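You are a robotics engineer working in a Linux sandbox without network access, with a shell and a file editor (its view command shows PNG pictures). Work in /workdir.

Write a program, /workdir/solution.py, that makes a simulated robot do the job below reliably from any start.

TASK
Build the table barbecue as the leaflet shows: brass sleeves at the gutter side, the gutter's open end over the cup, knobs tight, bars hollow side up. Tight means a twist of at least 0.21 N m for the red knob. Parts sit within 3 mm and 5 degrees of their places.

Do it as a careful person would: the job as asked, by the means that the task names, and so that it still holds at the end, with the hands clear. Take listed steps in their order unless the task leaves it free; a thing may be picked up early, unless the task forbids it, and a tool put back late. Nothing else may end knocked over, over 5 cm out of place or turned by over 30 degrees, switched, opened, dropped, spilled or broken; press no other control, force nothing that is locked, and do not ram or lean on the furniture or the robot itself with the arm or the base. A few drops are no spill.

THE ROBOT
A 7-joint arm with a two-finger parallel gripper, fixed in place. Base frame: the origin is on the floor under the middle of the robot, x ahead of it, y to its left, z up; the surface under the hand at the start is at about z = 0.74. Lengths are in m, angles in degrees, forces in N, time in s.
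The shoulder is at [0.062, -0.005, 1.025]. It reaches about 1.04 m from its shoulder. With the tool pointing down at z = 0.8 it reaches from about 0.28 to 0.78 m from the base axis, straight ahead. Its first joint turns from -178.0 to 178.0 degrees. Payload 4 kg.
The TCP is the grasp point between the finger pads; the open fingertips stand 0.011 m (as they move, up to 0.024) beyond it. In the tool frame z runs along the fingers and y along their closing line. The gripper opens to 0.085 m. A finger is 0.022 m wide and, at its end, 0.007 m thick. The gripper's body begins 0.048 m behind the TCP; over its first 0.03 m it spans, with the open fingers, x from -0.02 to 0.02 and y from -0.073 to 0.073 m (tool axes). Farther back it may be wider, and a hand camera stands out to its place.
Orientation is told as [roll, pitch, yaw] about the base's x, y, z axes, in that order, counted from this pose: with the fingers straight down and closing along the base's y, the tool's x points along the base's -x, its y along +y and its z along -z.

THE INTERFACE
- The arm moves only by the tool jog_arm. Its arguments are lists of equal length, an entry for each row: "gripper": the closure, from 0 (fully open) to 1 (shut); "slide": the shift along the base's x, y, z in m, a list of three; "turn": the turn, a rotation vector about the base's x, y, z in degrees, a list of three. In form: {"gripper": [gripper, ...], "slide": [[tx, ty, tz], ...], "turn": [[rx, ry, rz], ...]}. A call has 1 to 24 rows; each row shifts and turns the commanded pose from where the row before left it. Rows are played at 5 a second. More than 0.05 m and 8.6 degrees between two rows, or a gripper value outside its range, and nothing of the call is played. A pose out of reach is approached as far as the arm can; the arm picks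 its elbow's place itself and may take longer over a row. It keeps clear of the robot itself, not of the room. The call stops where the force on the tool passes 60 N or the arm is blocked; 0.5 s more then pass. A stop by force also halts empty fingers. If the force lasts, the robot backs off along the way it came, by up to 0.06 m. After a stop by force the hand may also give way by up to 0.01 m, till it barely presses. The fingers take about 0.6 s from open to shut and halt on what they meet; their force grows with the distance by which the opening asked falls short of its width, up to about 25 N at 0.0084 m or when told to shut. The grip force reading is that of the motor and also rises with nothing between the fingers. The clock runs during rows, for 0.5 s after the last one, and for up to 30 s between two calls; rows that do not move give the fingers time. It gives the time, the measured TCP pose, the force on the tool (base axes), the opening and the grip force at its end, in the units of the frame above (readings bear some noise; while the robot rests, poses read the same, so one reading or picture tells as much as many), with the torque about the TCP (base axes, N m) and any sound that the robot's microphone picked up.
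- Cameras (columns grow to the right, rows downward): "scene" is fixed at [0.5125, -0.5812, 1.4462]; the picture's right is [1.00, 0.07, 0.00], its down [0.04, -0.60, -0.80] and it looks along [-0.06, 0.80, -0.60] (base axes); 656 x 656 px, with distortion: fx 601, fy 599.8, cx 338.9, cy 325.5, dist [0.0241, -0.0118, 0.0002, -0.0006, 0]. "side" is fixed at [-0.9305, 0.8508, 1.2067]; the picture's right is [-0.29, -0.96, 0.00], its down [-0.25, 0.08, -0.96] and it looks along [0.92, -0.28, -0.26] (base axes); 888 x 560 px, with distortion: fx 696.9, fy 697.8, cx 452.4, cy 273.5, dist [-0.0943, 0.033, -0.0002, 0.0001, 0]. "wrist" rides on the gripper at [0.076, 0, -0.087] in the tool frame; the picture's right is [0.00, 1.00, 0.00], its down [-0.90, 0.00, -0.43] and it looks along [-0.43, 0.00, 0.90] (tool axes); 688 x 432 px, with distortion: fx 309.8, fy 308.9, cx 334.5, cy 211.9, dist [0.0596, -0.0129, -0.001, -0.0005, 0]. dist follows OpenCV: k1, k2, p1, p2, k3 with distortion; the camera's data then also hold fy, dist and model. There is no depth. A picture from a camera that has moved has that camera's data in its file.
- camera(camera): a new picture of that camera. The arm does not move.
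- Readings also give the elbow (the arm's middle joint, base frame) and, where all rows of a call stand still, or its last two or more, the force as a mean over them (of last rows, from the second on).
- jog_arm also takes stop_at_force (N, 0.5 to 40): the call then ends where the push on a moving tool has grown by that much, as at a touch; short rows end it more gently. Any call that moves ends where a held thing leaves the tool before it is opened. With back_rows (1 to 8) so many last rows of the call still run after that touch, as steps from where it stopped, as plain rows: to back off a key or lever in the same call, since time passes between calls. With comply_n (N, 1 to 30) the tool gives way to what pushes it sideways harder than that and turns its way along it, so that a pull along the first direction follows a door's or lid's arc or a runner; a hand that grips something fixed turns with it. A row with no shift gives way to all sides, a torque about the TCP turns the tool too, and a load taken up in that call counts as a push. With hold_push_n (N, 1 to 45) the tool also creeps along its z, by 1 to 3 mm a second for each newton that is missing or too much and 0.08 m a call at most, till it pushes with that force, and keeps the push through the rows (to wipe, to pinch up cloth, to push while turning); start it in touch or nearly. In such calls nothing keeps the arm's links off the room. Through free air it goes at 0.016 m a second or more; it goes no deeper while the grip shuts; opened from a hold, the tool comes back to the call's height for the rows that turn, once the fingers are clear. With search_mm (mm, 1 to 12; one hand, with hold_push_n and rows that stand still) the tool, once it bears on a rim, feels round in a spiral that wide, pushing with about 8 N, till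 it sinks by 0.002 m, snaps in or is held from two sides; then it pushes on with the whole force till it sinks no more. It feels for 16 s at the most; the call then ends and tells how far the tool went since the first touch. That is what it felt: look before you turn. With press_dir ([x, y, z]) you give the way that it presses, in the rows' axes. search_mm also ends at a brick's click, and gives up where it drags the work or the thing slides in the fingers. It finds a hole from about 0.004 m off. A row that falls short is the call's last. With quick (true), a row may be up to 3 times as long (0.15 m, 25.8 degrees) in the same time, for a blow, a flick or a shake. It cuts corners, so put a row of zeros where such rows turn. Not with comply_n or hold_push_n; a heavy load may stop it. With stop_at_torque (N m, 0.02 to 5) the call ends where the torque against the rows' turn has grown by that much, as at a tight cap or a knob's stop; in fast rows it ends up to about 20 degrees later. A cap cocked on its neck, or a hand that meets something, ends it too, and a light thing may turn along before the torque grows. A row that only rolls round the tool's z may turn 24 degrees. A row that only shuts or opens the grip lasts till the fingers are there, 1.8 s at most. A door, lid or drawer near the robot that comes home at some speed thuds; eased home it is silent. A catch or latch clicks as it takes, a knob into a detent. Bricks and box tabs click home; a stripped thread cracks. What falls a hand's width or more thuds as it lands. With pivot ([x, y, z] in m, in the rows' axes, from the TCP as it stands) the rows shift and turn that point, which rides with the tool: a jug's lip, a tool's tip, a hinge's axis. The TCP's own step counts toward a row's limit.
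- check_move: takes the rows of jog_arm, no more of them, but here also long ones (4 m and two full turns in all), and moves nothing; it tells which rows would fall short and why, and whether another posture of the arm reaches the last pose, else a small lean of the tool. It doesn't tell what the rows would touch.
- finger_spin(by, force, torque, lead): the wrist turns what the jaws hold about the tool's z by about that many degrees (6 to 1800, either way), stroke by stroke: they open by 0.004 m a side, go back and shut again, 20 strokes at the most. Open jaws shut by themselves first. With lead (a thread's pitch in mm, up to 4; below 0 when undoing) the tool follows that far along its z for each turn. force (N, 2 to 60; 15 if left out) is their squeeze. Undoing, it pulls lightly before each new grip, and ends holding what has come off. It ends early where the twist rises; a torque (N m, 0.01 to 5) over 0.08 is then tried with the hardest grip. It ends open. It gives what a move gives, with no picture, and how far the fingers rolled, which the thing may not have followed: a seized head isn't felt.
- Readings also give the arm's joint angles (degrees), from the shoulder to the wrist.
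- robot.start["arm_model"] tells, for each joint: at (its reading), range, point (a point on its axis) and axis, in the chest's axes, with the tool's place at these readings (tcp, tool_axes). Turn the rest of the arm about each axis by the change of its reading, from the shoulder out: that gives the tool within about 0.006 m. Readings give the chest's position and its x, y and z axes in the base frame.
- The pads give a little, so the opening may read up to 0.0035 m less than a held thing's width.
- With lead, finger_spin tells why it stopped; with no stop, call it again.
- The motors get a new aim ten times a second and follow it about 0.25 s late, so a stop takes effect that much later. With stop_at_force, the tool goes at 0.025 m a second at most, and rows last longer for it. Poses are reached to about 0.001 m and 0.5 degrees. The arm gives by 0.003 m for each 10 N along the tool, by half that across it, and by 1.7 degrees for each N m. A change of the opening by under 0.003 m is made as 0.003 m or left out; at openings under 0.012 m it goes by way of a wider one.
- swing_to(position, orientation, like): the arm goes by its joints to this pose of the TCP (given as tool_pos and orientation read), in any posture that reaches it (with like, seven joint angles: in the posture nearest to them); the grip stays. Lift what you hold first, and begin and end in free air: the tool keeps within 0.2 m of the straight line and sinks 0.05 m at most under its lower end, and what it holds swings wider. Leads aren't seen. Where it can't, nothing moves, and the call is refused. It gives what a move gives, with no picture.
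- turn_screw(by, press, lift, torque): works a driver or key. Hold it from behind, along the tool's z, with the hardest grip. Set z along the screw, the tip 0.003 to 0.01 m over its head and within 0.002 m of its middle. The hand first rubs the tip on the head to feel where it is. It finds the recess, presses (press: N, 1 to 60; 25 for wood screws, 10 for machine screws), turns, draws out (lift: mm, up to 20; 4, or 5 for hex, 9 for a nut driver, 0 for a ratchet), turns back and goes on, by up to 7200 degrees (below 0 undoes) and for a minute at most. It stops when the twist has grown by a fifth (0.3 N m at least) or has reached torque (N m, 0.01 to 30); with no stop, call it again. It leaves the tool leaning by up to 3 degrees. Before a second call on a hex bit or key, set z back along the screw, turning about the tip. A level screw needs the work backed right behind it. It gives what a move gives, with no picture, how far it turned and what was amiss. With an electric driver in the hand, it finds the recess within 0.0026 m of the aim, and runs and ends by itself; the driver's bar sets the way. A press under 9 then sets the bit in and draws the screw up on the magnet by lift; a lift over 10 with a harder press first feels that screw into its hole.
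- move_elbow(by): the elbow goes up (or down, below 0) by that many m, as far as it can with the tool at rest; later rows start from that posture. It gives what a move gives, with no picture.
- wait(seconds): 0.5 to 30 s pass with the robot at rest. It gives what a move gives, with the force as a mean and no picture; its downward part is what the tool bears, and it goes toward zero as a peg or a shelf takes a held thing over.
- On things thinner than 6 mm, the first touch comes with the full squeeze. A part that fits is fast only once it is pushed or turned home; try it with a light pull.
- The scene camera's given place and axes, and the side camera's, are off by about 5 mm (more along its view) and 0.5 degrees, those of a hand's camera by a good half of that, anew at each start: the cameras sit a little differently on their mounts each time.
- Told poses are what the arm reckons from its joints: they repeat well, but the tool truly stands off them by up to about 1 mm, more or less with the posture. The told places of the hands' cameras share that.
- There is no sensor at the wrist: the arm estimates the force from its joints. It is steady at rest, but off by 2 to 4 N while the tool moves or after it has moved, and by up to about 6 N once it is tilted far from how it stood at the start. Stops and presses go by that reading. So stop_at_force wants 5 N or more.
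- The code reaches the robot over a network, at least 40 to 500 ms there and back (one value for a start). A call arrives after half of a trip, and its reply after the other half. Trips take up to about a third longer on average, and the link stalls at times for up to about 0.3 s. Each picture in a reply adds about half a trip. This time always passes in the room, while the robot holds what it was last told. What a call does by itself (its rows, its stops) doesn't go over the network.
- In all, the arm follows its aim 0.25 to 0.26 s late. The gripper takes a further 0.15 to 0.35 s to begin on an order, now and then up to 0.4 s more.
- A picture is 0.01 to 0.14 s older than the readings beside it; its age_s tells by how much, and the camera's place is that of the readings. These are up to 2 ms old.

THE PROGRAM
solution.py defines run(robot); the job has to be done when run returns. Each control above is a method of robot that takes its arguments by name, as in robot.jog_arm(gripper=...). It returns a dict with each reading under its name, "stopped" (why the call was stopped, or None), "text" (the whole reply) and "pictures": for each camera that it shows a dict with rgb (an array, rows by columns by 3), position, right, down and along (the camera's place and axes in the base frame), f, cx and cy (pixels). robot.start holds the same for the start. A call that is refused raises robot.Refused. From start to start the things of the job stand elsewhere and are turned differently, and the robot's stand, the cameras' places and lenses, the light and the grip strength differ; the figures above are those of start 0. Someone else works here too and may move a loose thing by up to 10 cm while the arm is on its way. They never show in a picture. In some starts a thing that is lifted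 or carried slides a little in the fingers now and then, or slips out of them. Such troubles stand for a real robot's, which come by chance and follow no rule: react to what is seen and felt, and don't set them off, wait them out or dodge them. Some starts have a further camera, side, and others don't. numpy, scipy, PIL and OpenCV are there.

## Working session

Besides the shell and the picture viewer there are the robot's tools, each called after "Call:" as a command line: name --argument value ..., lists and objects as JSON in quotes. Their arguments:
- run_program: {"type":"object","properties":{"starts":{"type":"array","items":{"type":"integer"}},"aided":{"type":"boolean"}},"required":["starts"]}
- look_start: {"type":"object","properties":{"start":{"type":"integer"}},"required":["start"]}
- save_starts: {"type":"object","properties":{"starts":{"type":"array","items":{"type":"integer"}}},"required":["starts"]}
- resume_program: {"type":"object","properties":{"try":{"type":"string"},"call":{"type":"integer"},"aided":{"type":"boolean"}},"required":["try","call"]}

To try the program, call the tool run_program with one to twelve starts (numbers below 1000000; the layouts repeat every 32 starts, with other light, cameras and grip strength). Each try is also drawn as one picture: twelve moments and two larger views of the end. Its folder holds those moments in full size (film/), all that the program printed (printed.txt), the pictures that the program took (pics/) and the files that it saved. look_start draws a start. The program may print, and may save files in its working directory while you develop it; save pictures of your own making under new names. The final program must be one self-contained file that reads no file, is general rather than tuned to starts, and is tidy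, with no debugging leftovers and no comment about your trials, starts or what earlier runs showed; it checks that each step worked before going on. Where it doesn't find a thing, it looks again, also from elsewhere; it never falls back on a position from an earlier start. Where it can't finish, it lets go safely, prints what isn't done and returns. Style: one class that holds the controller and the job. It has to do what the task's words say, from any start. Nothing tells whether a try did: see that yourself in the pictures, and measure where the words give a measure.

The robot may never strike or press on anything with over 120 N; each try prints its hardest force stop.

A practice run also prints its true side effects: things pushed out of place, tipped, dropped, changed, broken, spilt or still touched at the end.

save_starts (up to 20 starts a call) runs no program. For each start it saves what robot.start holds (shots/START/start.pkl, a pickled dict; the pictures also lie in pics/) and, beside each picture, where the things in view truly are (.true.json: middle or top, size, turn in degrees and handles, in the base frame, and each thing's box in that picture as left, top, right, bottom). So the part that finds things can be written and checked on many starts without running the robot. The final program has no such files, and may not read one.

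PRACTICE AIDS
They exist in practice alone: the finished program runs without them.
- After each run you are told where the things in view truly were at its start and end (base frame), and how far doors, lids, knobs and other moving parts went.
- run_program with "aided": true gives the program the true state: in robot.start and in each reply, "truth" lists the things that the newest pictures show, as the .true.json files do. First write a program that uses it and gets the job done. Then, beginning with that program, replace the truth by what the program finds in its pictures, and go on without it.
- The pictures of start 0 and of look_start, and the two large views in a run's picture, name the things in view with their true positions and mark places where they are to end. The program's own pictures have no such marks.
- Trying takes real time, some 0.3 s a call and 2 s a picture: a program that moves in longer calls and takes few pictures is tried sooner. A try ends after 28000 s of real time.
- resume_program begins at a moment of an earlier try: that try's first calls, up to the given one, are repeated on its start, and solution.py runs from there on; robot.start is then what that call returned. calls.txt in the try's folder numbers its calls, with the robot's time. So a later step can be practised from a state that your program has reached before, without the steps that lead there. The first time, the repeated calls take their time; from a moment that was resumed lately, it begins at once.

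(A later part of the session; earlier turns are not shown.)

```bash
cd /workdir; cat src/15_models.py src/20_camera.py src/30_find.py
```

```text
    def make_shapes(self):
        """The parts and the base in mm: x runs along a thing, z up from its foot."""
        box, rod, prism = self.box, self.rod, self.prism
        base = [box(-149.8, 149.8, -94.8, 94.8, 20, 25), box(107.4, 156.6, -142.5, -97, 9, 15.5),
                box(107.4, 156.6, -145, -95, 5, 9)]
        rail, bar, gutter = [], [], [box(-125, 125, -10, 10, 6, 8.5), box(-125, -122.5, -10, 10, 6, 20)]
        for s in (-1, 1):
            base += [box(-149.8, 149.8, 92 * s, 94.8 * s, 25, 47.8), box(147 * s, 149.8 * s, -94.8, 94.8, 25, 47.8),
                     box(-101.5, 101.5, 7.4 * s, 11.2 * s, 25, 29.5), box(-101.5, 101.5, 69.5 * s, 73.3 * s, 25, 29.5),
                     box(65.2 * s, 74.8 * s, -134.8, -94.8, 40.5, 48), box(65.2 * s, 74.8 * s, -132, -100, 48, 55),
                     box(65.2 * s, 74.8 * s, -132, -130, 55, 60.5), box(65.2 * s, 74.8 * s, -102, -100, 55, 60.5)]
            bar += [prism(0, [(0, 5.3), (12 * s, 17.2), (9.5 * s, 18.1), (0, 9)], -115, 115),
                    prism(0, [(12 * s, 17.2), (12 * s, 22), (9.5 * s, 22), (9.5 * s, 18.1)], -115, 115)]
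            gutter += [box(-125, 125, 10 * s, 12.9 * s, 6, 20), box(77 * s, 80 * s, -11, 11, 0, 6)]
            rail += [prism(1, [(100 * s, 0), (150 * s, 0), (150 * s, 16), (109 * s, 16), (100 * s, 7)], -9, 9)]
            for t in (-1, 1):
                base += [box(123 * s, 147 * s, 68 * t, 92 * t, 25, 50), rod(135 * s, 80 * t, 3.8, 50, 103 + 5 * t),
                         box(101.5 * s, 105.3 * s, 7.4 * t, 73.3 * t, 25, 29.5)]
                bar += [prism(0, [(0, 0), (11.8 * s, 0), (11.8 * s, 17), (0, 5.3)], 92.8 * t, 96.6 * t)]
        rail += [prism(1, [(x, 0), (x + 40, 0), (x + 40, 7), (x + 31, 16), (x + 9, 16), (x, 7)], -9, 9)
                 for x in range(-100, 100, 40)]
        angle, radius = np.arange(48) * math.pi / 24 + RIDGE / 2, np.tile([14.1, 13.0, 12.85, 13.0], 12)
        knob = prism(2, np.c_[radius * np.cos(angle), radius * np.sin(angle)], 7, 21.7)
        knob.edges, knob.planes = knob.edges[:48:4] + knob.edges[48:], rod(0, 0, 12.55, 7, 21.7).planes
        self.shapes = {
            'base': self.shape(base, [(131.6, -120, 18.8, 15.5)], 4.0,
                               [box(152 * s, 178 * s, -42, 42, 31, 45) for s in (-1, 1)]),
            'leaflet': self.shape([prism(0, [(0, 1), (139, 263), (139.5, 262.7), (0.5, 0.7)], -210, 210)], step=8.0,
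                                  filler=[prism(0, [(3, 1), (139, 255), (200, 1)], -208, 208)]),
            'brick': self.shape([box(-100, 100, -27.3, 27.3, 0.5, 21.6)]),
            'cup': self.shape([rod(0, 0, 17.5, 1, 34)], [(0, 0, 15.8, 34)], 2.0),
            'gutter': self.shape(gutter),
            'brass sleeve': self.shape([rod(0, 0, 10.45, 0, 22)], [(0, 0, 4.4, 22)], 1.5),
            'black sleeve': self.shape([rod(0, 0, 10.45, 0, 32)], [(0, 0, 4.4, 32)], 1.5),
            'rail': self.shape(rail, [(x, 0, 4.65, 16) for x in (-135, 135)]),
            'knob': self.shape([knob, rod(0, 0, 8.7, 0, 7)], [(0, 0, 4.2, 0)], 2.0),
            'bar': self.shape(bar)}

    @staticmethod
    def tip_length(width):
        """How far the fingertips stand beyond the TCP at an opening."""
        return math.sqrt(0.057 ** 2 - (width / 2 - 0.0057) ** 2) - 0.0329

    def hand_shape(self, width):
        """The hand at an opening, in the tool frame; its cover is what it hides from its own camera."""
        key = round(width / MM)
        if key not in self.hands:
            w, tip = key / 2, self.tip_length(key * MM) / MM
            links = [(11, [(w, tip), (w + 7.5, tip), (w + 16, tip - 36), (w, tip - 39)]),
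                     (14, [(w + 3, tip - 38), (w + 19, tip - 32), (w + 44, tip - 58), (w + 3, tip - 62)]),
                     (20, [(w + 3, tip - 50), (w + 18, tip - 50), (22, -100), (7, -100)]),
                     (10, [(w + 28, tip - 48), (w + 42, tip - 50), (80, -100), (30, -100)])]
            solids = [self.prism(0, np.array(outline) * (s, 1), -half, half)
                      for half, outline in links for s in (-1, 1)]
            solids.append(self.box(-20, 20, -40, 40, -100, -53))
            body = [self.rod(0, 0, 43, -250, -85), self.box(55, 108, -20, 20, -125, -72),
                    self.box(-62, -38, -20, 20, -120, -78), self.box(40, 88, -48, 48, -175, -125)]
            self.hands[key] = self.shape(solids + body, step=5.0)
            self.hands[key].cover = solids
        return self.hands[key]

    # ------------------------------------------------------------------ pictures

    def view_of(self, picture, width=None):
        """Prepares a picture for measuring; width is the grip's opening, given for the wrist camera."""
        u, _, vt = np.linalg.svd(np.array([picture[k] for k in ('right', 'down', 'along')], float).T)
        rgb = np.asarray(picture['rgb'], np.float32)
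        smooth = cv2.GaussianBlur(rgb, (0, 0), 0.7)
        told = self.pose(picture['position'], turn=u @ vt)
        return Obj(rgb=smooth, told=told, width=width, tints=None, clear=None, clear_of=None,
                   tool=None if width is None else told @ np.linalg.inv(self.mount),
                   focal=np.array([picture['f'], picture.get('fy', picture['f'])]),
                   centre=np.array([picture['cx'], picture['cy']]),
                   dist=np.array(picture.get('dist', np.zeros(5)), float),
                   dx=cv2.Sobel(smooth, -1, 1, 0, ksize=1, scale=0.5),
                   dy=cv2.Sobel(smooth, -1, 0, 1, ksize=1, scale=0.5))

    def eye(self, view):
        """The camera's pose; the wrist camera's has the measured error of its mount."""
        return view.told if view.tool is None else view.told @ self.mount_error

    def project(self, view, points):
        """Pixels of points of the base frame; those behind or far beside the camera get -1000."""
        eye = self.eye(view)
        q = (points - eye[:3, 3]) @ eye[:3, :3]
        depth = np.maximum(q[..., 2], 1e-4)
        x, y = q[..., 0] / depth, q[..., 1] / depth
        k1, k2, p1, p2, k3 = view.dist
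        r = x * x + y * y
        s = 1 + r * (k1 + r * (k2 + r * k3))
        uv = np.stack([x * s + 2 * p1 * x * y + p2 * (r + 2 * x * x),
                       y * s + p1 * (r + 2 * y * y) + 2 * p2 * x * y], -1) * view.focal + view.centre
        uv[r > 2.0] = -1000
        return uv

    @staticmethod
    def sample(image, uv, how=cv2.INTER_LINEAR):
        """Values of an image at pixels given as rows x columns x 2."""
        return cv2.remap(image, uv.astype(np.float32), None, how, borderMode=cv2.BORDER_CONSTANT)

    @staticmethod
    def in_frame(view, uv, margin=4):
        size = np.array(view.rgb.shape[1::-1])
        return ((uv > margin) & (uv < size - 1 - margin)).all(-1)

    def covered(self, view, points, things):
        """True for the points that the hand or one of the things hides in a view."""
        eye = self.eye(view)[:3, 3]
        bodies = [(self.shapes[thing.kind], thing.pose) for thing in things]
        bodies = [(shape.hull, shape.solids, T) for shape, T in bodies]
        if view.tool is not None:
            hand = self.hand_shape(view.width)
            bodies.append((hand.hull, hand.cover, view.tool))
        out = np.zeros(len(points), bool)
        for hull, solids, T in bodies:
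            back = np.linalg.inv(T)
            local, source = self.apply(back, points), self.apply(back, eye)
            maybe = self.hidden(hull, local, source) & ~out
            if maybe.any():
                out[maybe] = self.hidden(solids, local[maybe], source)
        return out

    def visible_edges(self, view, shape, T, others=()):
        """The edge samples of a shape at pose T that a view shows, with their pixels and normals."""
        eye = self.eye(view)[:3, 3]
        local, tangents, lines = self.contour(shape, self.apply(np.linalg.inv(T), eye))
        points = self.apply(T, local)
        uv = self.project(view, points)
        keep = self.in_frame(view, uv)
        keep[keep] = ~self.covered(view, points[keep], others)
        along = self.project(view, points + MM * tangents @ T[:3, :3].T) - uv
        size = np.linalg.norm(along, axis=1)
        keep &= size > 0.3 * MM * view.focal[0] / np.linalg.norm(points - eye, axis=1)
        along = along[keep] / size[keep, None]
        return Obj(view=view, local=local[keep], tangents=tangents[keep], lines=lines[keep], uv=uv[keep],
                   normal=np.c_[-along[:, 1], along[:, 0]])

    def match_edges(self, edges, reach):
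        """Looks across each expected edge for the picture's edge: its offset (px) and its weight."""
        view, normal = edges.view, edges.normal
        if not len(normal):
            edges.offset = edges.weight = np.zeros(0)
            return edges
        steps = np.arange(-reach - 0.5, reach + 0.51, 0.5)
        uv = edges.uv[:, None] + normal[:, None] * steps[:, None]
        dx, dy = (self.sample(g, uv, cv2.INTER_CUBIC) for g in (view.dx, view.dy))
        nx, ny = normal[:, 0, None, None], normal[:, 1, None, None]
        across = np.linalg.norm(dx * nx + dy * ny, axis=2)
        along = np.linalg.norm(dy * nx - dx * ny, axis=2)
        contrast = across / (self.sample(view.rgb, uv).mean(2) + 40)
        mid = np.s_[:, 1:-1]
        peak = (across[mid] >= across[:, :-2]) & (across[mid] > across[:, 2:]) & (across[mid] > 1.6 * along[mid])
        weight = peak * np.clip((contrast[mid] - 0.02) / 0.06, 0, 1)
        best = (weight * contrast[mid] ** 0.5 * np.exp(-(steps[1:-1] / reach) ** 2)).argmax(1)
        rows = np.arange(len(best))
        a, b, c = (across[rows, best + k] for k in range(3))
        edges.offset = steps[best + 1] + 0.25 * np.clip((c - a) / np.maximum(2 * b - a - c, 1e-6), -1, 1)
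        edges.weight = weight[rows, best]
        return edges

    def edge_slopes(self, edges, points):
        """How many pixels across its edge a sample moves for each metre along the base axes."""
        eye = self.eye(edges.view)
        q = (points - eye[:3, 3]) @ eye[:3, :3]
        n = edges.normal * edges.view.focal / q[:, 2:]
        return np.c_[n, -(n * q[:, :2]).sum(1) / q[:, 2]] @ eye[:3, :3].T

    def nudge(self, twist):
        return self.pose(twist[:3], turn=Rot.from_rotvec(twist[3:]).as_matrix())

    def fit(self, shape, T, views, free, others=(), reaches=(5, 3, 2, 1.5), mount=False, level=False):
        """Moves a shape onto the edges in the views.

        free gives how far it may shift (m) and turn (rad) along its own axes, or with level along the robot's.
        With mount, the error of the wrist camera's mount is fitted too. Returns the pose and the share of edges found.
        """
        spread = np.r_[np.maximum(free, 1e-7), np.array(MOUNT_SPREAD) if mount else np.full(6, 1e-7)]
        moved = np.zeros(12)
        for reach in reaches:
            found = [self.match_edges(self.visible_edges(v, shape, T, others), reach) for v in views]
            for scale in (0.6, 0.4, 0.3):
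                H, g, axes = np.diag(spread ** -2.0), -moved / spread ** 2, np.eye(3) if level else T[:3, :3]
                for e in found:
                    points, eye = self.apply(T, e.local), self.eye(e.view)
                    miss = e.offset + ((e.uv - self.project(e.view, points)) * e.normal).sum(1)
                    slope = self.edge_slopes(e, points)
                    J = np.c_[slope @ axes, np.cross(points - T[:3, 3], slope) @ axes,
                              -slope @ eye[:3, :3], -np.cross(points - eye[:3, 3], slope) @ eye[:3, :3]]
                    w = e.weight / (1 + (miss / (scale * reach)) ** 2) ** 2
                    H += J.T @ (J * w[:, None])
                    g += J.T @ (w * miss)
                step = np.linalg.solve(H, g)
                moved += step
                T = T @ self.nudge((step[:6].reshape(2, 3) @ axes.T @ T[:3, :3]).ravel())
                if mount:
                    self.mount_error = self.mount_error @ self.nudge(step[6:])
        found = [self.match_edges(self.visible_edges(v, shape, T, others), 1.5) for v in views]
        hits = np.concatenate([e.weight * (np.abs(e.offset) < 1.0) for e in found])
        return Obj(pose=T, seen=len(hits), share=hits.mean() if len(hits) else 0.0, hits=hits,
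                   local=np.vstack([e.local for e in found]))

    def ends_match(self, kind, T, views, others=()):
        """How well the edges that run across a long part at pose T suit the views; 0 where none shows."""
        shape = self.shapes[kind]
        across = np.abs(shape.tangents[:, 0]) < 0.5
        ends = Obj(solids=shape.solids, rods=[], points=shape.points[across], tangents=shape.tangents[across],
                   lines=shape.lines[across])
        found = [self.match_edges(self.visible_edges(view, ends, T, others), 2) for view in views]
        return sum((e.weight * np.exp(-e.offset ** 2) - 0.3).sum() for e in found)

    def fit_part(self, kind, T, views, free, others=(), reaches=(8, 5, 3, 2, 1.5), slide=0.0):
        """Fits a part. A long one is also tried up to slide (m) along itself; a round one keeps its yaw."""
        shape = self.shapes[kind]
        if kind == 'knob':
            fit = max((self.fit(shape, T @ self.pose(yaw=yaw * DEG), views, [*free[:5], 0.2], others, reaches)
                       for yaw in (0, 10, 20)), key=lambda fit: fit.share)
            fit.ridge = self.yaw_of(fit.pose)
            fit.pose = fit.pose @ self.pose(yaw=-self.yaw_of(np.linalg.inv(T) @ fit.pose))
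            return fit
        if KINDS[kind].round:
            return self.fit(shape, T, views, [*free[:5], 0], others, reaches)
        if slide:
            T = self.fit(shape, T, views, [0, *free[1:]], others, reaches).pose
            shifts = np.arange(-slide, slide + 0.1 * MM, MM)
            scores = [self.ends_match(kind, T @ self.pose([x, 0, 0]), views, others) - 2 * abs(x) / slide
                      for x in shifts]
            T, reaches = T @ self.pose([shifts[np.argmax(scores)], 0, 0]), reaches[-3:]
        return self.fit(shape, T, views, free, others, reaches)

    # ------------------------------------------------------------------ finding

    def tints(self, view):
        """For each pixel, how likely it is to show each of the TINTS."""
        if view.tints is None:
            logs = np.log(view.rgb + 8)
            colour = np.dstack([logs[..., :2] - logs[..., 1:], logs[..., 1]])
            a, c = colour[..., 0], colour[..., 1]
            wood = (view.rgb[..., 0] > 100) & (c > 0.28) & (c < 0.65) & (c - a > 0.05) & (c - a < 0.33)
            camera = view.tool is None
            if wood.mean() > 0.1 or (camera not in self.wood and wood.any()):
                self.wood[camera] = np.median(colour[wood], axis=0)
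            colour -= self.wood.get(camera, np.float32([0.25, 0.43, 5.0]))
            odds = {name: (1 + ((colour[..., :2] - np.float32(tint)) ** 2).sum(-1) / (6 * size ** 2)) ** -4 / size ** 2
                    for name, (tint, size) in TINTS.items()}
            dark = np.clip((-colour[..., 2] - 0.6) / 0.3, 0, 1) * (colour[..., 1] < 0.03)
            odds['grey'] += dark * (odds['wood'] + odds['clay'])
            odds['wood'] *= 1 - dark
            odds['clay'] *= 1 - dark
            total = sum(odds.values())
            view.tints = {name: value / total for name, value in odds.items()}
        return view.tints

    def clear_pixels(self, view, things):
        """1 for the pixels that show neither the hand nor one of the things."""
        key = [thing.pose.tobytes() for thing in things]
        if view.clear_of == key:
            return view.clear
        h, w = view.rgb.shape[:2]
        grid = np.stack(np.meshgrid(np.arange(1.5, w, 4), np.arange(1.5, h, 4)), -1)
        lens = np.array([[view.focal[0], 0, view.centre[0]], [0, view.focal[1], view.centre[1]], [0, 0, 1]])
        rays = cv2.undistortPoints(grid.reshape(-1, 1, 2), lens, view.dist)[:, 0]
        clear = ~self.covered(view, self.apply(self.eye(view), 2 * np.c_[rays, np.ones(len(rays))]), things)
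        view.clear = cv2.resize(cv2.erode(clear.reshape(grid.shape[:2]).astype(np.float32), np.ones((3, 3))), (w, h))
        view.clear_of = key
        return view.clear

    def tint_map(self, tint, levels, views, ground, things=()):
        """How much the columns over points of the table show a tint; steep views count most."""
        total, weights = np.zeros(ground.shape[:2], np.float32), np.zeros(ground.shape[:2], np.float32)
        for view in views:
            both = np.dstack([self.tints(view)[tint], self.clear_pixels(view, things)])
            low, high = (self.sample(both, self.project(view, ground + z * MM * UP)) for z in levels)
            rays = self.eye(view)[:3, 3] - ground
            weight = (np.minimum(low, high)[..., 1] > 0.99) * (rays[..., 2] ** 2 / (rays ** 2).sum(-1)) ** 3
            total += weight * np.minimum(low, high)[..., 0]
            weights += weight
        return total / np.maximum(weights, 1e-4)

    def ground(self, frame, xs, ys, margin=0.0):
        """A grid over the table: its coordinates in a level frame, and its points."""
        X, Y = np.meshgrid(*[np.arange(low - margin, high + margin, CELL) for low, high in (xs, ys)])
        return X, Y, self.apply(frame, np.dstack([X, Y, np.zeros_like(X)]))

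    @staticmethod
    def stencil(kind, yaw):
        """A filter that gives 1 for a kind's footprint with bare table around it."""
        length, width = KINDS[kind].size
        n = math.ceil((math.hypot(length, width) / 2 + 16) * MM / CELL)
        X, Y = np.meshgrid(*[np.arange(-n, n + 1) * CELL / MM] * 2)
        x, y = np.abs(X * math.cos(yaw) + Y * math.sin(yaw)), np.abs(Y * math.cos(yaw) - X * math.sin(yaw))
        out = np.hypot(x, y) - width / 2 if length == width else np.maximum(x - length / 2, y - width / 2)
        stress = 1 + 2 * (x > length / 2 - 10)
        inside, band = np.clip(0.5 - out / 2, 0, 1) * stress, np.clip(4 - np.abs(out - 6), 0, 1) * stress
        return (inside / inside.sum() - band / band.sum()).astype(np.float32)

    def candidates(self, kind, views, frame, xs, ys, count, things=()):
        """The poses within xs and ys (m, in a level frame) where the colours suit a kind of part best."""
        X, Y, ground = self.ground(frame, xs, ys, KINDS[kind].size[0] * MM / 2 + 0.02)
        tint = self.tint_map(KINDS[kind].tint, KINDS[kind].levels, views, ground, things)
        if self.table is not None:
            tint *= self.on_table(ground)
        best, turn = np.full(X.shape, -1.0), np.zeros(X.shape)
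        for yaw in [0.0] if KINDS[kind].round else np.arange(0, 180, 2.5) * DEG:
            score = cv2.filter2D(tint, -1, self.stencil(kind, yaw))
            turn[score > best] = yaw
            best = np.maximum(best, score)
        best[(X < xs[0]) | (X > xs[1]) | (Y < ys[0]) | (Y > ys[1])] = -1
        found = []
        while len(found) < count and best.max() > 0.12:
            at = np.unravel_index(best.argmax(), best.shape)
            found.append(Obj(pose=frame @ self.pose([X[at], Y[at], 0], turn[at]), score=best[at]))
            dx, dy, c, s = X - X[at], Y - Y[at], math.cos(turn[at]), math.sin(turn[at])
            length, width = np.array(KINDS[kind].size) * MM
            best[(np.abs(dx * c + dy * s) < 0.7 * length) & (np.abs(dy * c - dx * s) < 0.7 * width)] = -1
        return found

    def on_table(self, points, margin=0.0):
        local = self.apply(np.linalg.inv(self.table.pose), points)[..., :2]
        return ((local > self.table.bounds[0] + margin) & (local < self.table.bounds[1] - margin)).all(-1)

    def measure_table(self, views):
        """The table's bounds, in a frame that lies where the base now stands."""
        X, Y, ground = self.ground(self.base.pose, (-0.9, 0.9), (-0.5, 0.4))
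        wood = self.tint_map('wood', (0, 0), views, ground) > 0.6
        xs, ys = X[0, wood.sum(0) > 30], Y[wood.sum(1) > 60, 0]
        self.table = Obj(pose=self.base.pose, bounds=np.array([[xs.min(), ys.min()], [xs.max(), ys.max()]]))

    def find_leaflet(self, scene, views):
        """The leaflet behind the base, by its outline."""
        shape, free = self.shapes['leaflet'], [0.05, 0.05, 0, 0.01, 0, 0.15]
        starts = [self.base.pose @ self.pose([x, y, 0], yaw * DEG)
                  for x in np.arange(-0.12, 0.13, 0.04) for y in (0.12, 0.155, 0.19) for yaw in (-6, 6)]
        rough = max((self.fit(shape, T, [scene], free, reaches=(16, 10, 6, 4)) for T in starts), key=lambda f: f.share)
        best = max((self.fit(shape, rough.pose @ self.pose([0, y, 0]), views, free, [self.base], (12, 8, 4, 2))
                    for y in (-0.015, 0, 0.015)), key=lambda f: f.share)
        self.log('leaflet', rough.share, self.show(rough.pose), best.share, best.seen, self.show(best.pose))  # dev
        self.leaflet = Obj(kind='leaflet', pose=best.pose)

    def fit_lying(self, kind, T, views, others, slack=0.005, reaches=(5, 3, 2, 1.5), slide=0.0):
        """Fits a part that rests on something level."""
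        if self.tilt_of(kind, T) % 180:
            free = [slack, slack, 0, 0, 0, (30 if KINDS[kind].round else 6) * slack]
            return self.fit(self.shapes[kind], T, views, free, others, reaches, level=True)
        return self.fit_part(kind, T, views, [slack, slack, 0, 0, 0, 6 * slack], others, reaches, slide)

    def resting(self, kind, tilt):
        """The pose of a part that rests at a tilt (degrees), along x and with its middle over the origin."""
        T = self.pose(turn=Rot.from_euler('y' if KINDS[kind].round else 'x', tilt, degrees=True).as_matrix())
        if tilt:
            T[:3, 3] = *(-WAISTS[kind] * MM * T[:2, 2]), -(self.shapes[kind].skin @ T[2, :3]).min()
        return T

    def footing(self, kind, T):
        """The level frame on the table in which a part at pose T rests."""
        return T @ np.linalg.inv(self.resting(kind, self.tilt_of(kind, T)))

    @staticmethod
    def tilt_of(kind, T):
        """Which of its resting tilts a part at pose T has."""
        return min(TILTS.get(kind, (0,)), key=lambda tilt: abs(math.cos(tilt * DEG) - T[2, 2]))

    def end_for_end(self, kind, T):
        """The pose of a round part, turned over about its middle."""
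        return T @ self.pose(2 * WAISTS[kind] * MM * UP, turn=np.diag([1.0, -1.0, -1.0]))

    def fit_resting(self, kind, T, views, others):
        """Fits a part that rests on the table near T; where that leaves doubt, it tries it other ways up."""
        def merit(fit):
            toppled = bool(self.tilt_of(kind, fit.pose))
            return fit.share + 0.3 * self.boss_shows(kind, fit.pose, views) - (0.05 if small else 0.12) * toppled

        fits, small = [self.fit_lying(kind, T, views, others)], KINDS[kind].round
        if kind not in TILTS or fits[0].seen <= 40 or fits[0].share > (CLEAR_FIT if small else 0.8):
            return fits[0]
        for tilt in TILTS[kind]:
            yaws = range(0, 360, 360 if tilt % 180 == 0 else 20 if small else 180)
            starts = [self.footing(kind, T) @ self.pose(yaw=yaw * DEG) @ self.resting(kind, tilt) for yaw in yaws]
            rough = sorted((self.fit_lying(kind, start, views, others, reaches=(7, 4)) for start in starts), key=merit)
            fits.append(max((self.fit_lying(kind, fit.pose, views, others) for fit in rough[-3:]), key=merit))
        self.log('    fallen', kind, ['%.2f %.2f' % (fit.share, self.boss_shows(kind, fit.pose, views)) for fit in fits])  # dev
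        return max(fits, key=merit)

    def boss_shows(self, kind, T, views):
        """How much brass the views show where the boss of a knob at pose T would be in sight."""
        if kind != 'knob':
            return 0.0
        a = np.arange(24) * math.pi / 12
        local = np.vstack([np.c_[r * np.cos(a), r * np.sin(a), np.full(24, z)] for r, z in ((6.5, 0), (8.7, 3))]) * MM
        shown = [0.0]
        for view in views:
            seen = ~self.hidden(self.shapes[kind].solids, local, self.apply(np.linalg.inv(T), self.eye(view)[:3, 3]))
            tint = self.sample(self.tints(view)['brass'], self.project(view, self.apply(T, local))[None])[0]
            shown.append((tint * seen).sum() / 24)
        return max(shown)

    def gutter_way(self, T, views, others):
        """The gutter's pose, turned end for end if its open end shows on the other side."""
        ways = [self.fit_lying('gutter', T @ self.pose(yaw=yaw), views, others, 0.002, (3, 2, 1.5)).pose
                for yaw in (0, math.pi)]
        self.log('   gutter way', [round(self.ends_match('gutter', way, views, others), 1) for way in ways])  # dev
        return max(ways, key=lambda way: self.ends_match('gutter', way, views, others))

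    def steepest(self, views, T, count):
        """The views that look most steeply at a place and have it in the clear."""
        def rank(view):
            spot, ray = T[None, :3, 3], self.eye(view)[:3, 3] - T[:3, 3]
            shown = self.in_frame(view, self.project(view, spot), 15) & ~self.covered(view, spot, [self.leaflet])
            return 2 * shown[0] + ray[2] / np.linalg.norm(ray)
        return sorted(views, key=rank)[-count:]

    def missing(self, kind):
        return KINDS[kind].count - sum(part.kind == kind for part in self.parts)

    def sight(self, kind, views, xs, ys):
        """Where parts of a kind may be, within xs and ys: a list of (merit, kind, pose)."""
        found, wanted, small = [], self.missing(kind), KINDS[kind].round
        for guess in self.candidates(kind, views, self.table.pose, xs, ys, wanted + 5, self.things()):
            best = self.steepest(views, guess.pose, 3)
            fit = (self.fit_resting if wanted > 0 else self.fit_lying)(kind, guess.pose, best, self.things())
            self.log('   ', kind, guess.score, fit.share, fit.seen, self.show(fit.pose))  # dev
            wanted -= fit.share >= CLEAR_FIT
            least = 0.33 if kind == 'knob' else 0.45 if small else 0.55 if self.tilt_of(kind, fit.pose) else 0.33
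            if fit.seen > 40 and fit.share > least and fit.share + guess.score > 0.65:
                found.append((fit.share + guess.score, kind, fit.pose))
        return found

    def find_parts(self, views, xs, ys):
        """Looks within xs and ys (table's frame) for the parts that the list lacks, the long ones first."""
        for small in (False, True):
            found = []
            for kind in list(KINDS)[1:]:
                if KINDS[kind].round == small and self.missing(kind) > 0:
                    found += self.sight(kind, views, xs, ys)
            for _, kind, T in sorted(found, key=lambda entry: -entry[0]):
                if self.missing(kind) > 0 and not any(self.overlap(kind, T, part) for part in self.parts):
                    T = self.gutter_way(T, views, self.things()) if kind == 'gutter' and T[2, 2] > 0.5 else T
                    self.parts.append(Obj(kind=kind, pose=T, place=None))

    def overlap(self, kind, T, thing):
        """Whether a part at pose T would stand inside a thing."""
        inner, outer = self.shapes[kind], self.shapes[thing.kind]
        spine = np.linspace([inner.low[0], 0, inner.high[2]], [inner.high[0], 0, inner.high[2]], 40) * (0.9, 0, 0.5)
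        spine = self.apply(np.linalg.inv(thing.pose) @ T, spine)
        return ((spine > outer.low) & (spine < outer.high)).all(1).mean() > 0.15

    def things(self, but=None):
        return [self.base, self.leaflet] + [part for part in self.parts if part is not but]
```

```bash
cd /workdir; cat src/40_arm.py
```

```text
    # ------------------------------------------------------------------ arm

    def hand_pose(self, position, yaw, lean=(0, 0, 0)):
        """The tool pose with the fingers down, turned by yaw and then leant by a rotation vector."""
        turn = Rot.from_rotvec(lean) * Rot.from_euler('z', yaw)
        return self.pose(position, turn=turn.as_matrix() @ FINGERS_DOWN)

    def yaw_and_lean(self, T):
        axis = np.cross(-UP, T[:3, 2])
        size = np.linalg.norm(axis)
        lean = axis * math.atan2(size, -T[2, 2]) / max(size, 1e-9)
        return self.yaw_of(Rot.from_rotvec(-lean).as_matrix() @ T[:3, :3] @ FINGERS_DOWN), lean

    def bearing(self, position):
        return math.atan2(position[1] - self.shoulder[1], position[0] - self.shoulder[0])

    def wrist_turn(self, T):
        """About the last joint's angle (rad) at a tool pose; 0 has the camera away from the robot."""
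        return wrap(self.yaw_and_lean(T)[0] - self.bearing(T[:3, 3]) + math.pi)

    def stretch(self, T):
        """The distance from the shoulder to the wrist at a tool pose."""
        return np.linalg.norm(T[:3, 3] - HAND_LENGTH * T[:3, 2] - self.shoulder)

    def wrist_bend(self, T):
        """How far (about rad) the hand at a tool pose is from lining up with the forearm, where the wrist flips."""
        wrist, stretch = T[:3, 3] - HAND_LENGTH * T[:3, 2] - self.shoulder, self.stretch(T)
        side = np.cross(UP, wrist) / math.hypot(wrist[0], wrist[1])
        angle = math.acos((FOREARM ** 2 + stretch ** 2 - UPPER_ARM ** 2) / (2 * FOREARM * stretch))
        under = Rot.from_rotvec((angle + math.pi / 2) * side).apply(wrist / stretch)
        return math.hypot(max(T[:3, 2] @ under, 0.0), T[:3, 2] @ side)

    def note(self, reply):
        """Keeps a reply's readings; where the arm stopped or fell short, it is aimed where it is."""
        self.state = reply
        turn = Rot.from_euler('xyz', reply['orientation'], degrees=True).as_matrix() @ FINGERS_DOWN
        self.tool = self.pose(reply['tool_pos'] + self.bias, turn=turn)
        self.width = reply['gripper_width']
        if reply['stopped'] or self.aim is None or not self.near(self.tool, self.aim, 12 * MM, 4):
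            self.aim = self.tool.copy()
        return reply

    def near(self, A, B, distance, degrees):
        return np.linalg.norm(A[:3, 3] - B[:3, 3]) < distance and self.angle_between(A, B) < degrees

    def within_reach(self, T):
        """A tool pose, moved level towards or away from the shoulder as far as it takes to reach it."""
        wrist = T[:3, 3] - HAND_LENGTH * T[:3, 2] - self.shoulder
        out = math.hypot(wrist[0], wrist[1])
        allowed = math.sqrt(max(np.clip(np.linalg.norm(wrist), *STRETCH) ** 2 - wrist[2] ** 2, 0))
        return self.shifted(T, (allowed / out - 1) * wrist * (1, 1, 0))

    def path(self, start, goal, pace):
        """Poses from start to goal, pace (m) apart at most, round the shoulder and clear of the wrist's stop."""
        (yaw0, lean0), (yaw1, lean1) = self.yaw_and_lean(start), self.yaw_and_lean(goal)
        lean0, lean1 = Rot.from_euler('z', -yaw0).apply(lean0), Rot.from_euler('z', -yaw1).apply(lean1)
        p0, p1 = start[:3, 3], goal[:3, 3]
        sweep = wrap(self.bearing(p1) - self.bearing(p0))
        wrist = self.wrist_turn(start)
        if abs(wrist) > 2.4:
            joint = self.state['joint angles'][6] * DEG
            wrist = joint + wrap(wrist - joint) if self.angle_between(start, self.tool) < 10 else wrist
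        turn = self.wrist_turn(goal) - wrist + sweep
        if self.angle_between(start, goal) < 12 and abs(sweep) < 0.2:
            turn = wrap(yaw1 - yaw0)
        r0, r1 = (np.linalg.norm((p - self.shoulder)[:2]) for p in (p0, p1))
        length = math.hypot(np.linalg.norm(p1 - p0), 0.3 * sweep * max(r0, r1) * (abs(sweep) > 0.5))
        n = max(1, math.ceil(length / pace - 1e-6), math.ceil((abs(turn) + np.linalg.norm(lean1 - lean0)) / (8 * DEG)))
        poses = []
        for t in np.arange(1, n + 1) / n:
            p = p0 + t * (p1 - p0)
            if abs(sweep) > 0.5:
                a, r = self.bearing(p0) + t * sweep, r0 + t * (r1 - r0)
                p[:2] = self.shoulder[:2] + r * np.array([math.cos(a), math.sin(a)])
            yaw = yaw0 + t * turn
            poses.append(self.hand_pose(p, yaw, Rot.from_euler('z', yaw).apply(lean0 + t * (lean1 - lean0))))
        return poses

    def room(self, T):
        """The clearance of the hand, and of what it holds, at a tool pose."""
        things = self.things(but=self.held and self.held.part)
        least = self.clearance(self.hand_shape(self.width), T, things)
        if self.held:
            least = min(least, self.clearance(self.shapes[self.held.part.kind], T @ self.held.grip, things))
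        return least

    def travel(self, goal):
        """Goes to a pose through free air. True if it got there, with what it held."""
        pace = 0.03 if self.held else 0.04
        for _ in range(2):
            if not self.near(self.tool, self.aim, 2 * MM, 1):
                self.aim = self.tool.copy()
            way = self.route(goal, 0.6 * pace)
            stop = self.move(*way, pace=pace)
            if stop: self.log('NOTE travel', stop[:60], np.round(self.state['joint angles']))  # dev
            if self.held and not self.holding():
                # The arm stops about two rows after the part has left the fingers.
                reached = np.argmin([np.linalg.norm((T - self.tool)[:3, 3]) for T in way])
                self.held.lost_at = way[max(reached - 2, 0)]
                return False
            if not stop:
                return True
            self.rise(0.03)
            self.straighten()
        return False

    def straighten(self):
        """Brings a twisted arm into its plain posture, with the elbow up; it does so high over the table."""
        joints = self.state['joint angles']
        if joints[1] > 0 and abs(joints[2]) < 50 and abs(joints[4]) < 80 and joints[5] > 0:
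            return
        self.rise(max(TABLE + 0.33 - self.tool[2, 3], 0.0))
        bearing, wrist = self.bearing(self.tool[:3, 3]), float(np.clip(joints[6], -120, 120))
        position = [*(self.shoulder[:2] + 0.4 * np.array([math.cos(bearing), math.sin(bearing)])), TABLE + 0.33]
        yaw = wrap(bearing - math.pi + wrist * DEG) / DEG
        try:
            self.note(self.robot.swing_to(position=position, orientation=[0, 0, yaw],
                                          like=[bearing / DEG, 20, 0, 85, 0, 75, wrist]))
        except self.robot.Refused:
            self.log('NOTE swing refused')  # dev
            return
        self.aim = self.tool.copy()
        self.log('NOTE straightened', np.round(joints), np.round(self.state['joint angles']), self.state['stopped'])  # dev

    def detour(self, goal, pace):
        """Poses round the base to a goal over it, since a small part is lost if it falls into the tray; or None."""
        (x0, y0, _), (x1, y1, _) = self.apply(np.linalg.inv(self.base.pose), [self.aim[:3, 3], goal[:3, 3]])
        if abs(x1) > 0.17 or abs(y1) > 0.1 or (abs(x0) < 0.17 and abs(y0) < 0.13):
            return None
        side, front = math.copysign(0.21, x1), -0.18
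        corners = [(-side, front)] * bool(x0 / side < 0 and y0 > -0.13) + [(side, front)] * bool(x0 / side < 0.85)
        line = self.apply(self.base.pose, [(x, y, 0) for x, y in [(x0, y0), *corners, (side, y1), (x1, y1)]])[:, :2]
        marks = np.r_[0, np.cumsum(np.linalg.norm(np.diff(line, axis=0), axis=1))]
        way = [self.aim.copy()] + self.path(self.aim, goal, pace * np.linalg.norm((goal - self.aim)[:3, 3]) / marks[-1])
        for T, mark in zip(way, np.linspace(0, marks[-1], len(way))):
            T[:2, 3] = [np.interp(mark, marks, values) for values in line.T]
        return way

    def route(self, goal, pace):
        """Poses that lead up as far as it takes, low over all that stands in the way, and straight down to a goal.

        A held part stays as low as it can, so that a fall would do little harm.
        """
        small = self.held and KINDS[self.held.part.kind].round
        way = small and self.detour(goal, pace) or [self.aim] + self.path(self.aim, goal, pace)
        if self.held:
            way[:-1] = [self.shifted(T, min(self.aim[2, 3] - T[2, 3], 0.0) * UP) for T in way[:-1]]
        rises = []
        for T in way:
            rise = 0.0
            while rise < 0.2 and self.room(self.within_reach(self.shifted(T, rise * UP))) < 0.016:
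                rise += 0.008
            rises.append(T[2, 3] + rise)
        steps, slope = np.arange(len(way)), 0.025 if self.held else 0.012
        heights = [np.max(rises - slope * np.maximum(np.abs(steps - k) - 2, 0)) for k in steps]
        heights = np.maximum([T[2, 3] for T in way], np.minimum(heights, max(rises)))
        way = [self.within_reach(self.shifted(T, (z - T[2, 3]) * UP)) for T, z in zip(way, heights)]
        return [way[0], *way, way[-1], goal]

    def rise(self, height, **options):
        return self.move(self.within_reach(self.shifted(self.aim, height * UP)), **options)

    def play(self, poses, **options):
        """Sends poses as rows; returns why the arm stopped, or None."""
        for k in range(0, len(poses), 24):
            chain = [self.aim] + poses[k:k + 24]
            steps = list(zip(chain, chain[1:]))
            self.aim = chain[-1]
            self.note(self.robot.jog_arm(
                gripper=[self.closure] * len(steps),
                slide=[(b[:3, 3] - a[:3, 3]).tolist() for a, b in steps],
                turn=[Rot.from_matrix(b[:3, :3] @ a[:3, :3].T).as_rotvec(degrees=True).tolist() for a, b in steps],
                **options))
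            if self.trace: self.log('      jog', len(steps), ((self.tool - chain[-1])[:3, 3] / MM).round(1), 'moved', ((chain[-1] - chain[0])[:3, 3] / MM).round(1), '%.2f' % self.angle_between(self.tool, chain[-1]), self.state['stopped'])  # dev
            if self.state['stopped'] or self.aim is not chain[-1]:
                return self.state['stopped'] or 'fell short'
        return None

    def move(self, *goals, pace=0.04, **options):
        poses = []
        for goal in goals:
            poses += self.path(poses[-1] if poses else self.aim, goal, pace)
        return self.play(poses, **options)

    @staticmethod
    def shifted(T, shift):
        T = T.copy()
        T[:3, 3] += shift
        return T

    def set_opening(self, width):
        self.closure = float(np.clip(1 - width / FULL_OPENING, 0, 1))
        self.play([self.aim])

    def settle(self, goal, tolerance, **options):
        """Brings the measured pose onto a goal nearby. False if something stopped it."""
        if self.move(self.shifted(goal, (self.aim - self.tool)[:3, 3]), pace=0.01, **options):
            return False
        for _ in range(3):
            if self.near(self.tool, goal, tolerance, 0.2):
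                break
            error = Rot.from_matrix(goal[:3, :3] @ self.tool[:3, :3].T).as_rotvec()
            turn = Rot.from_rotvec(0.7 * error).as_matrix() @ self.aim[:3, :3]
            self.move(self.pose(self.aim[:3, 3] + 0.7 * (goal - self.tool)[:3, 3], turn=turn))
        return True

    def look(self, camera='wrist'):
        picture = self.robot.camera(camera=camera)['pictures'][camera]
        if camera != 'wrist':
            return self.view_of(picture)
        self.match_readings(picture['position'])
        return self.view_of(picture, self.width)

    def match_readings(self, camera):
        """Splits the way from the tool's reading to the camera's told place into the mount and a fixed bias."""
        self.sightings.append(np.c_[self.tool[:3, :3], np.eye(3), np.array(camera) - self.state['tool_pos']])
        rows = np.vstack(self.sightings + [0.3 * np.eye(3, 7, 3)])
        self.mount[:3, 3], self.bias = np.linalg.lstsq(rows[:, :6], rows[:, 6], rcond=None)[0].reshape(2, 3)
        self.tool[:3, 3] = self.state['tool_pos'] + self.bias

    def viewpoint(self, target, height, turn=0.0):
        """A tool pose, height (m) over the table, that has a point in the clear middle of the wrist picture."""
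        bearing, out = self.bearing(target), np.linalg.norm((target - self.shoulder)[:2])
        away = np.array([math.cos(bearing), math.sin(bearing), 0])
        lean = np.clip((out - 0.38) / 0.3, 0, 1.3) * 25 * DEG * (1 if abs(turn) < 1 else 0.4)
        T = self.hand_pose([0, 0, TABLE + height], bearing - math.pi + turn, lean * np.cross(away, UP))
        eye = T @ self.mount
        ray = eye[:3, :3] @ [0, -0.12, 1]
        seen = eye[:3, 3] + ray * (target[2] - eye[2, 3]) / ray[2]
        return self.within_reach(self.shifted(T, (target - seen) * (1, 1, 0)))

    def look_at(self, target, height, turn=0.0):
        goal = self.viewpoint(np.asarray(target), height, turn)
        self.travel(goal) if self.leaflet else self.move(goal)
        return self.look()

    def views_of(self, target):
        """Wrist pictures of a point from three sides."""
        self.closure = 0.0
        turns = [60, 0, -60][::1 if self.wrist_turn(self.aim) > 0 else -1]
        return [self.look_at(target, 0.22, turn * DEG) for turn in turns]
```

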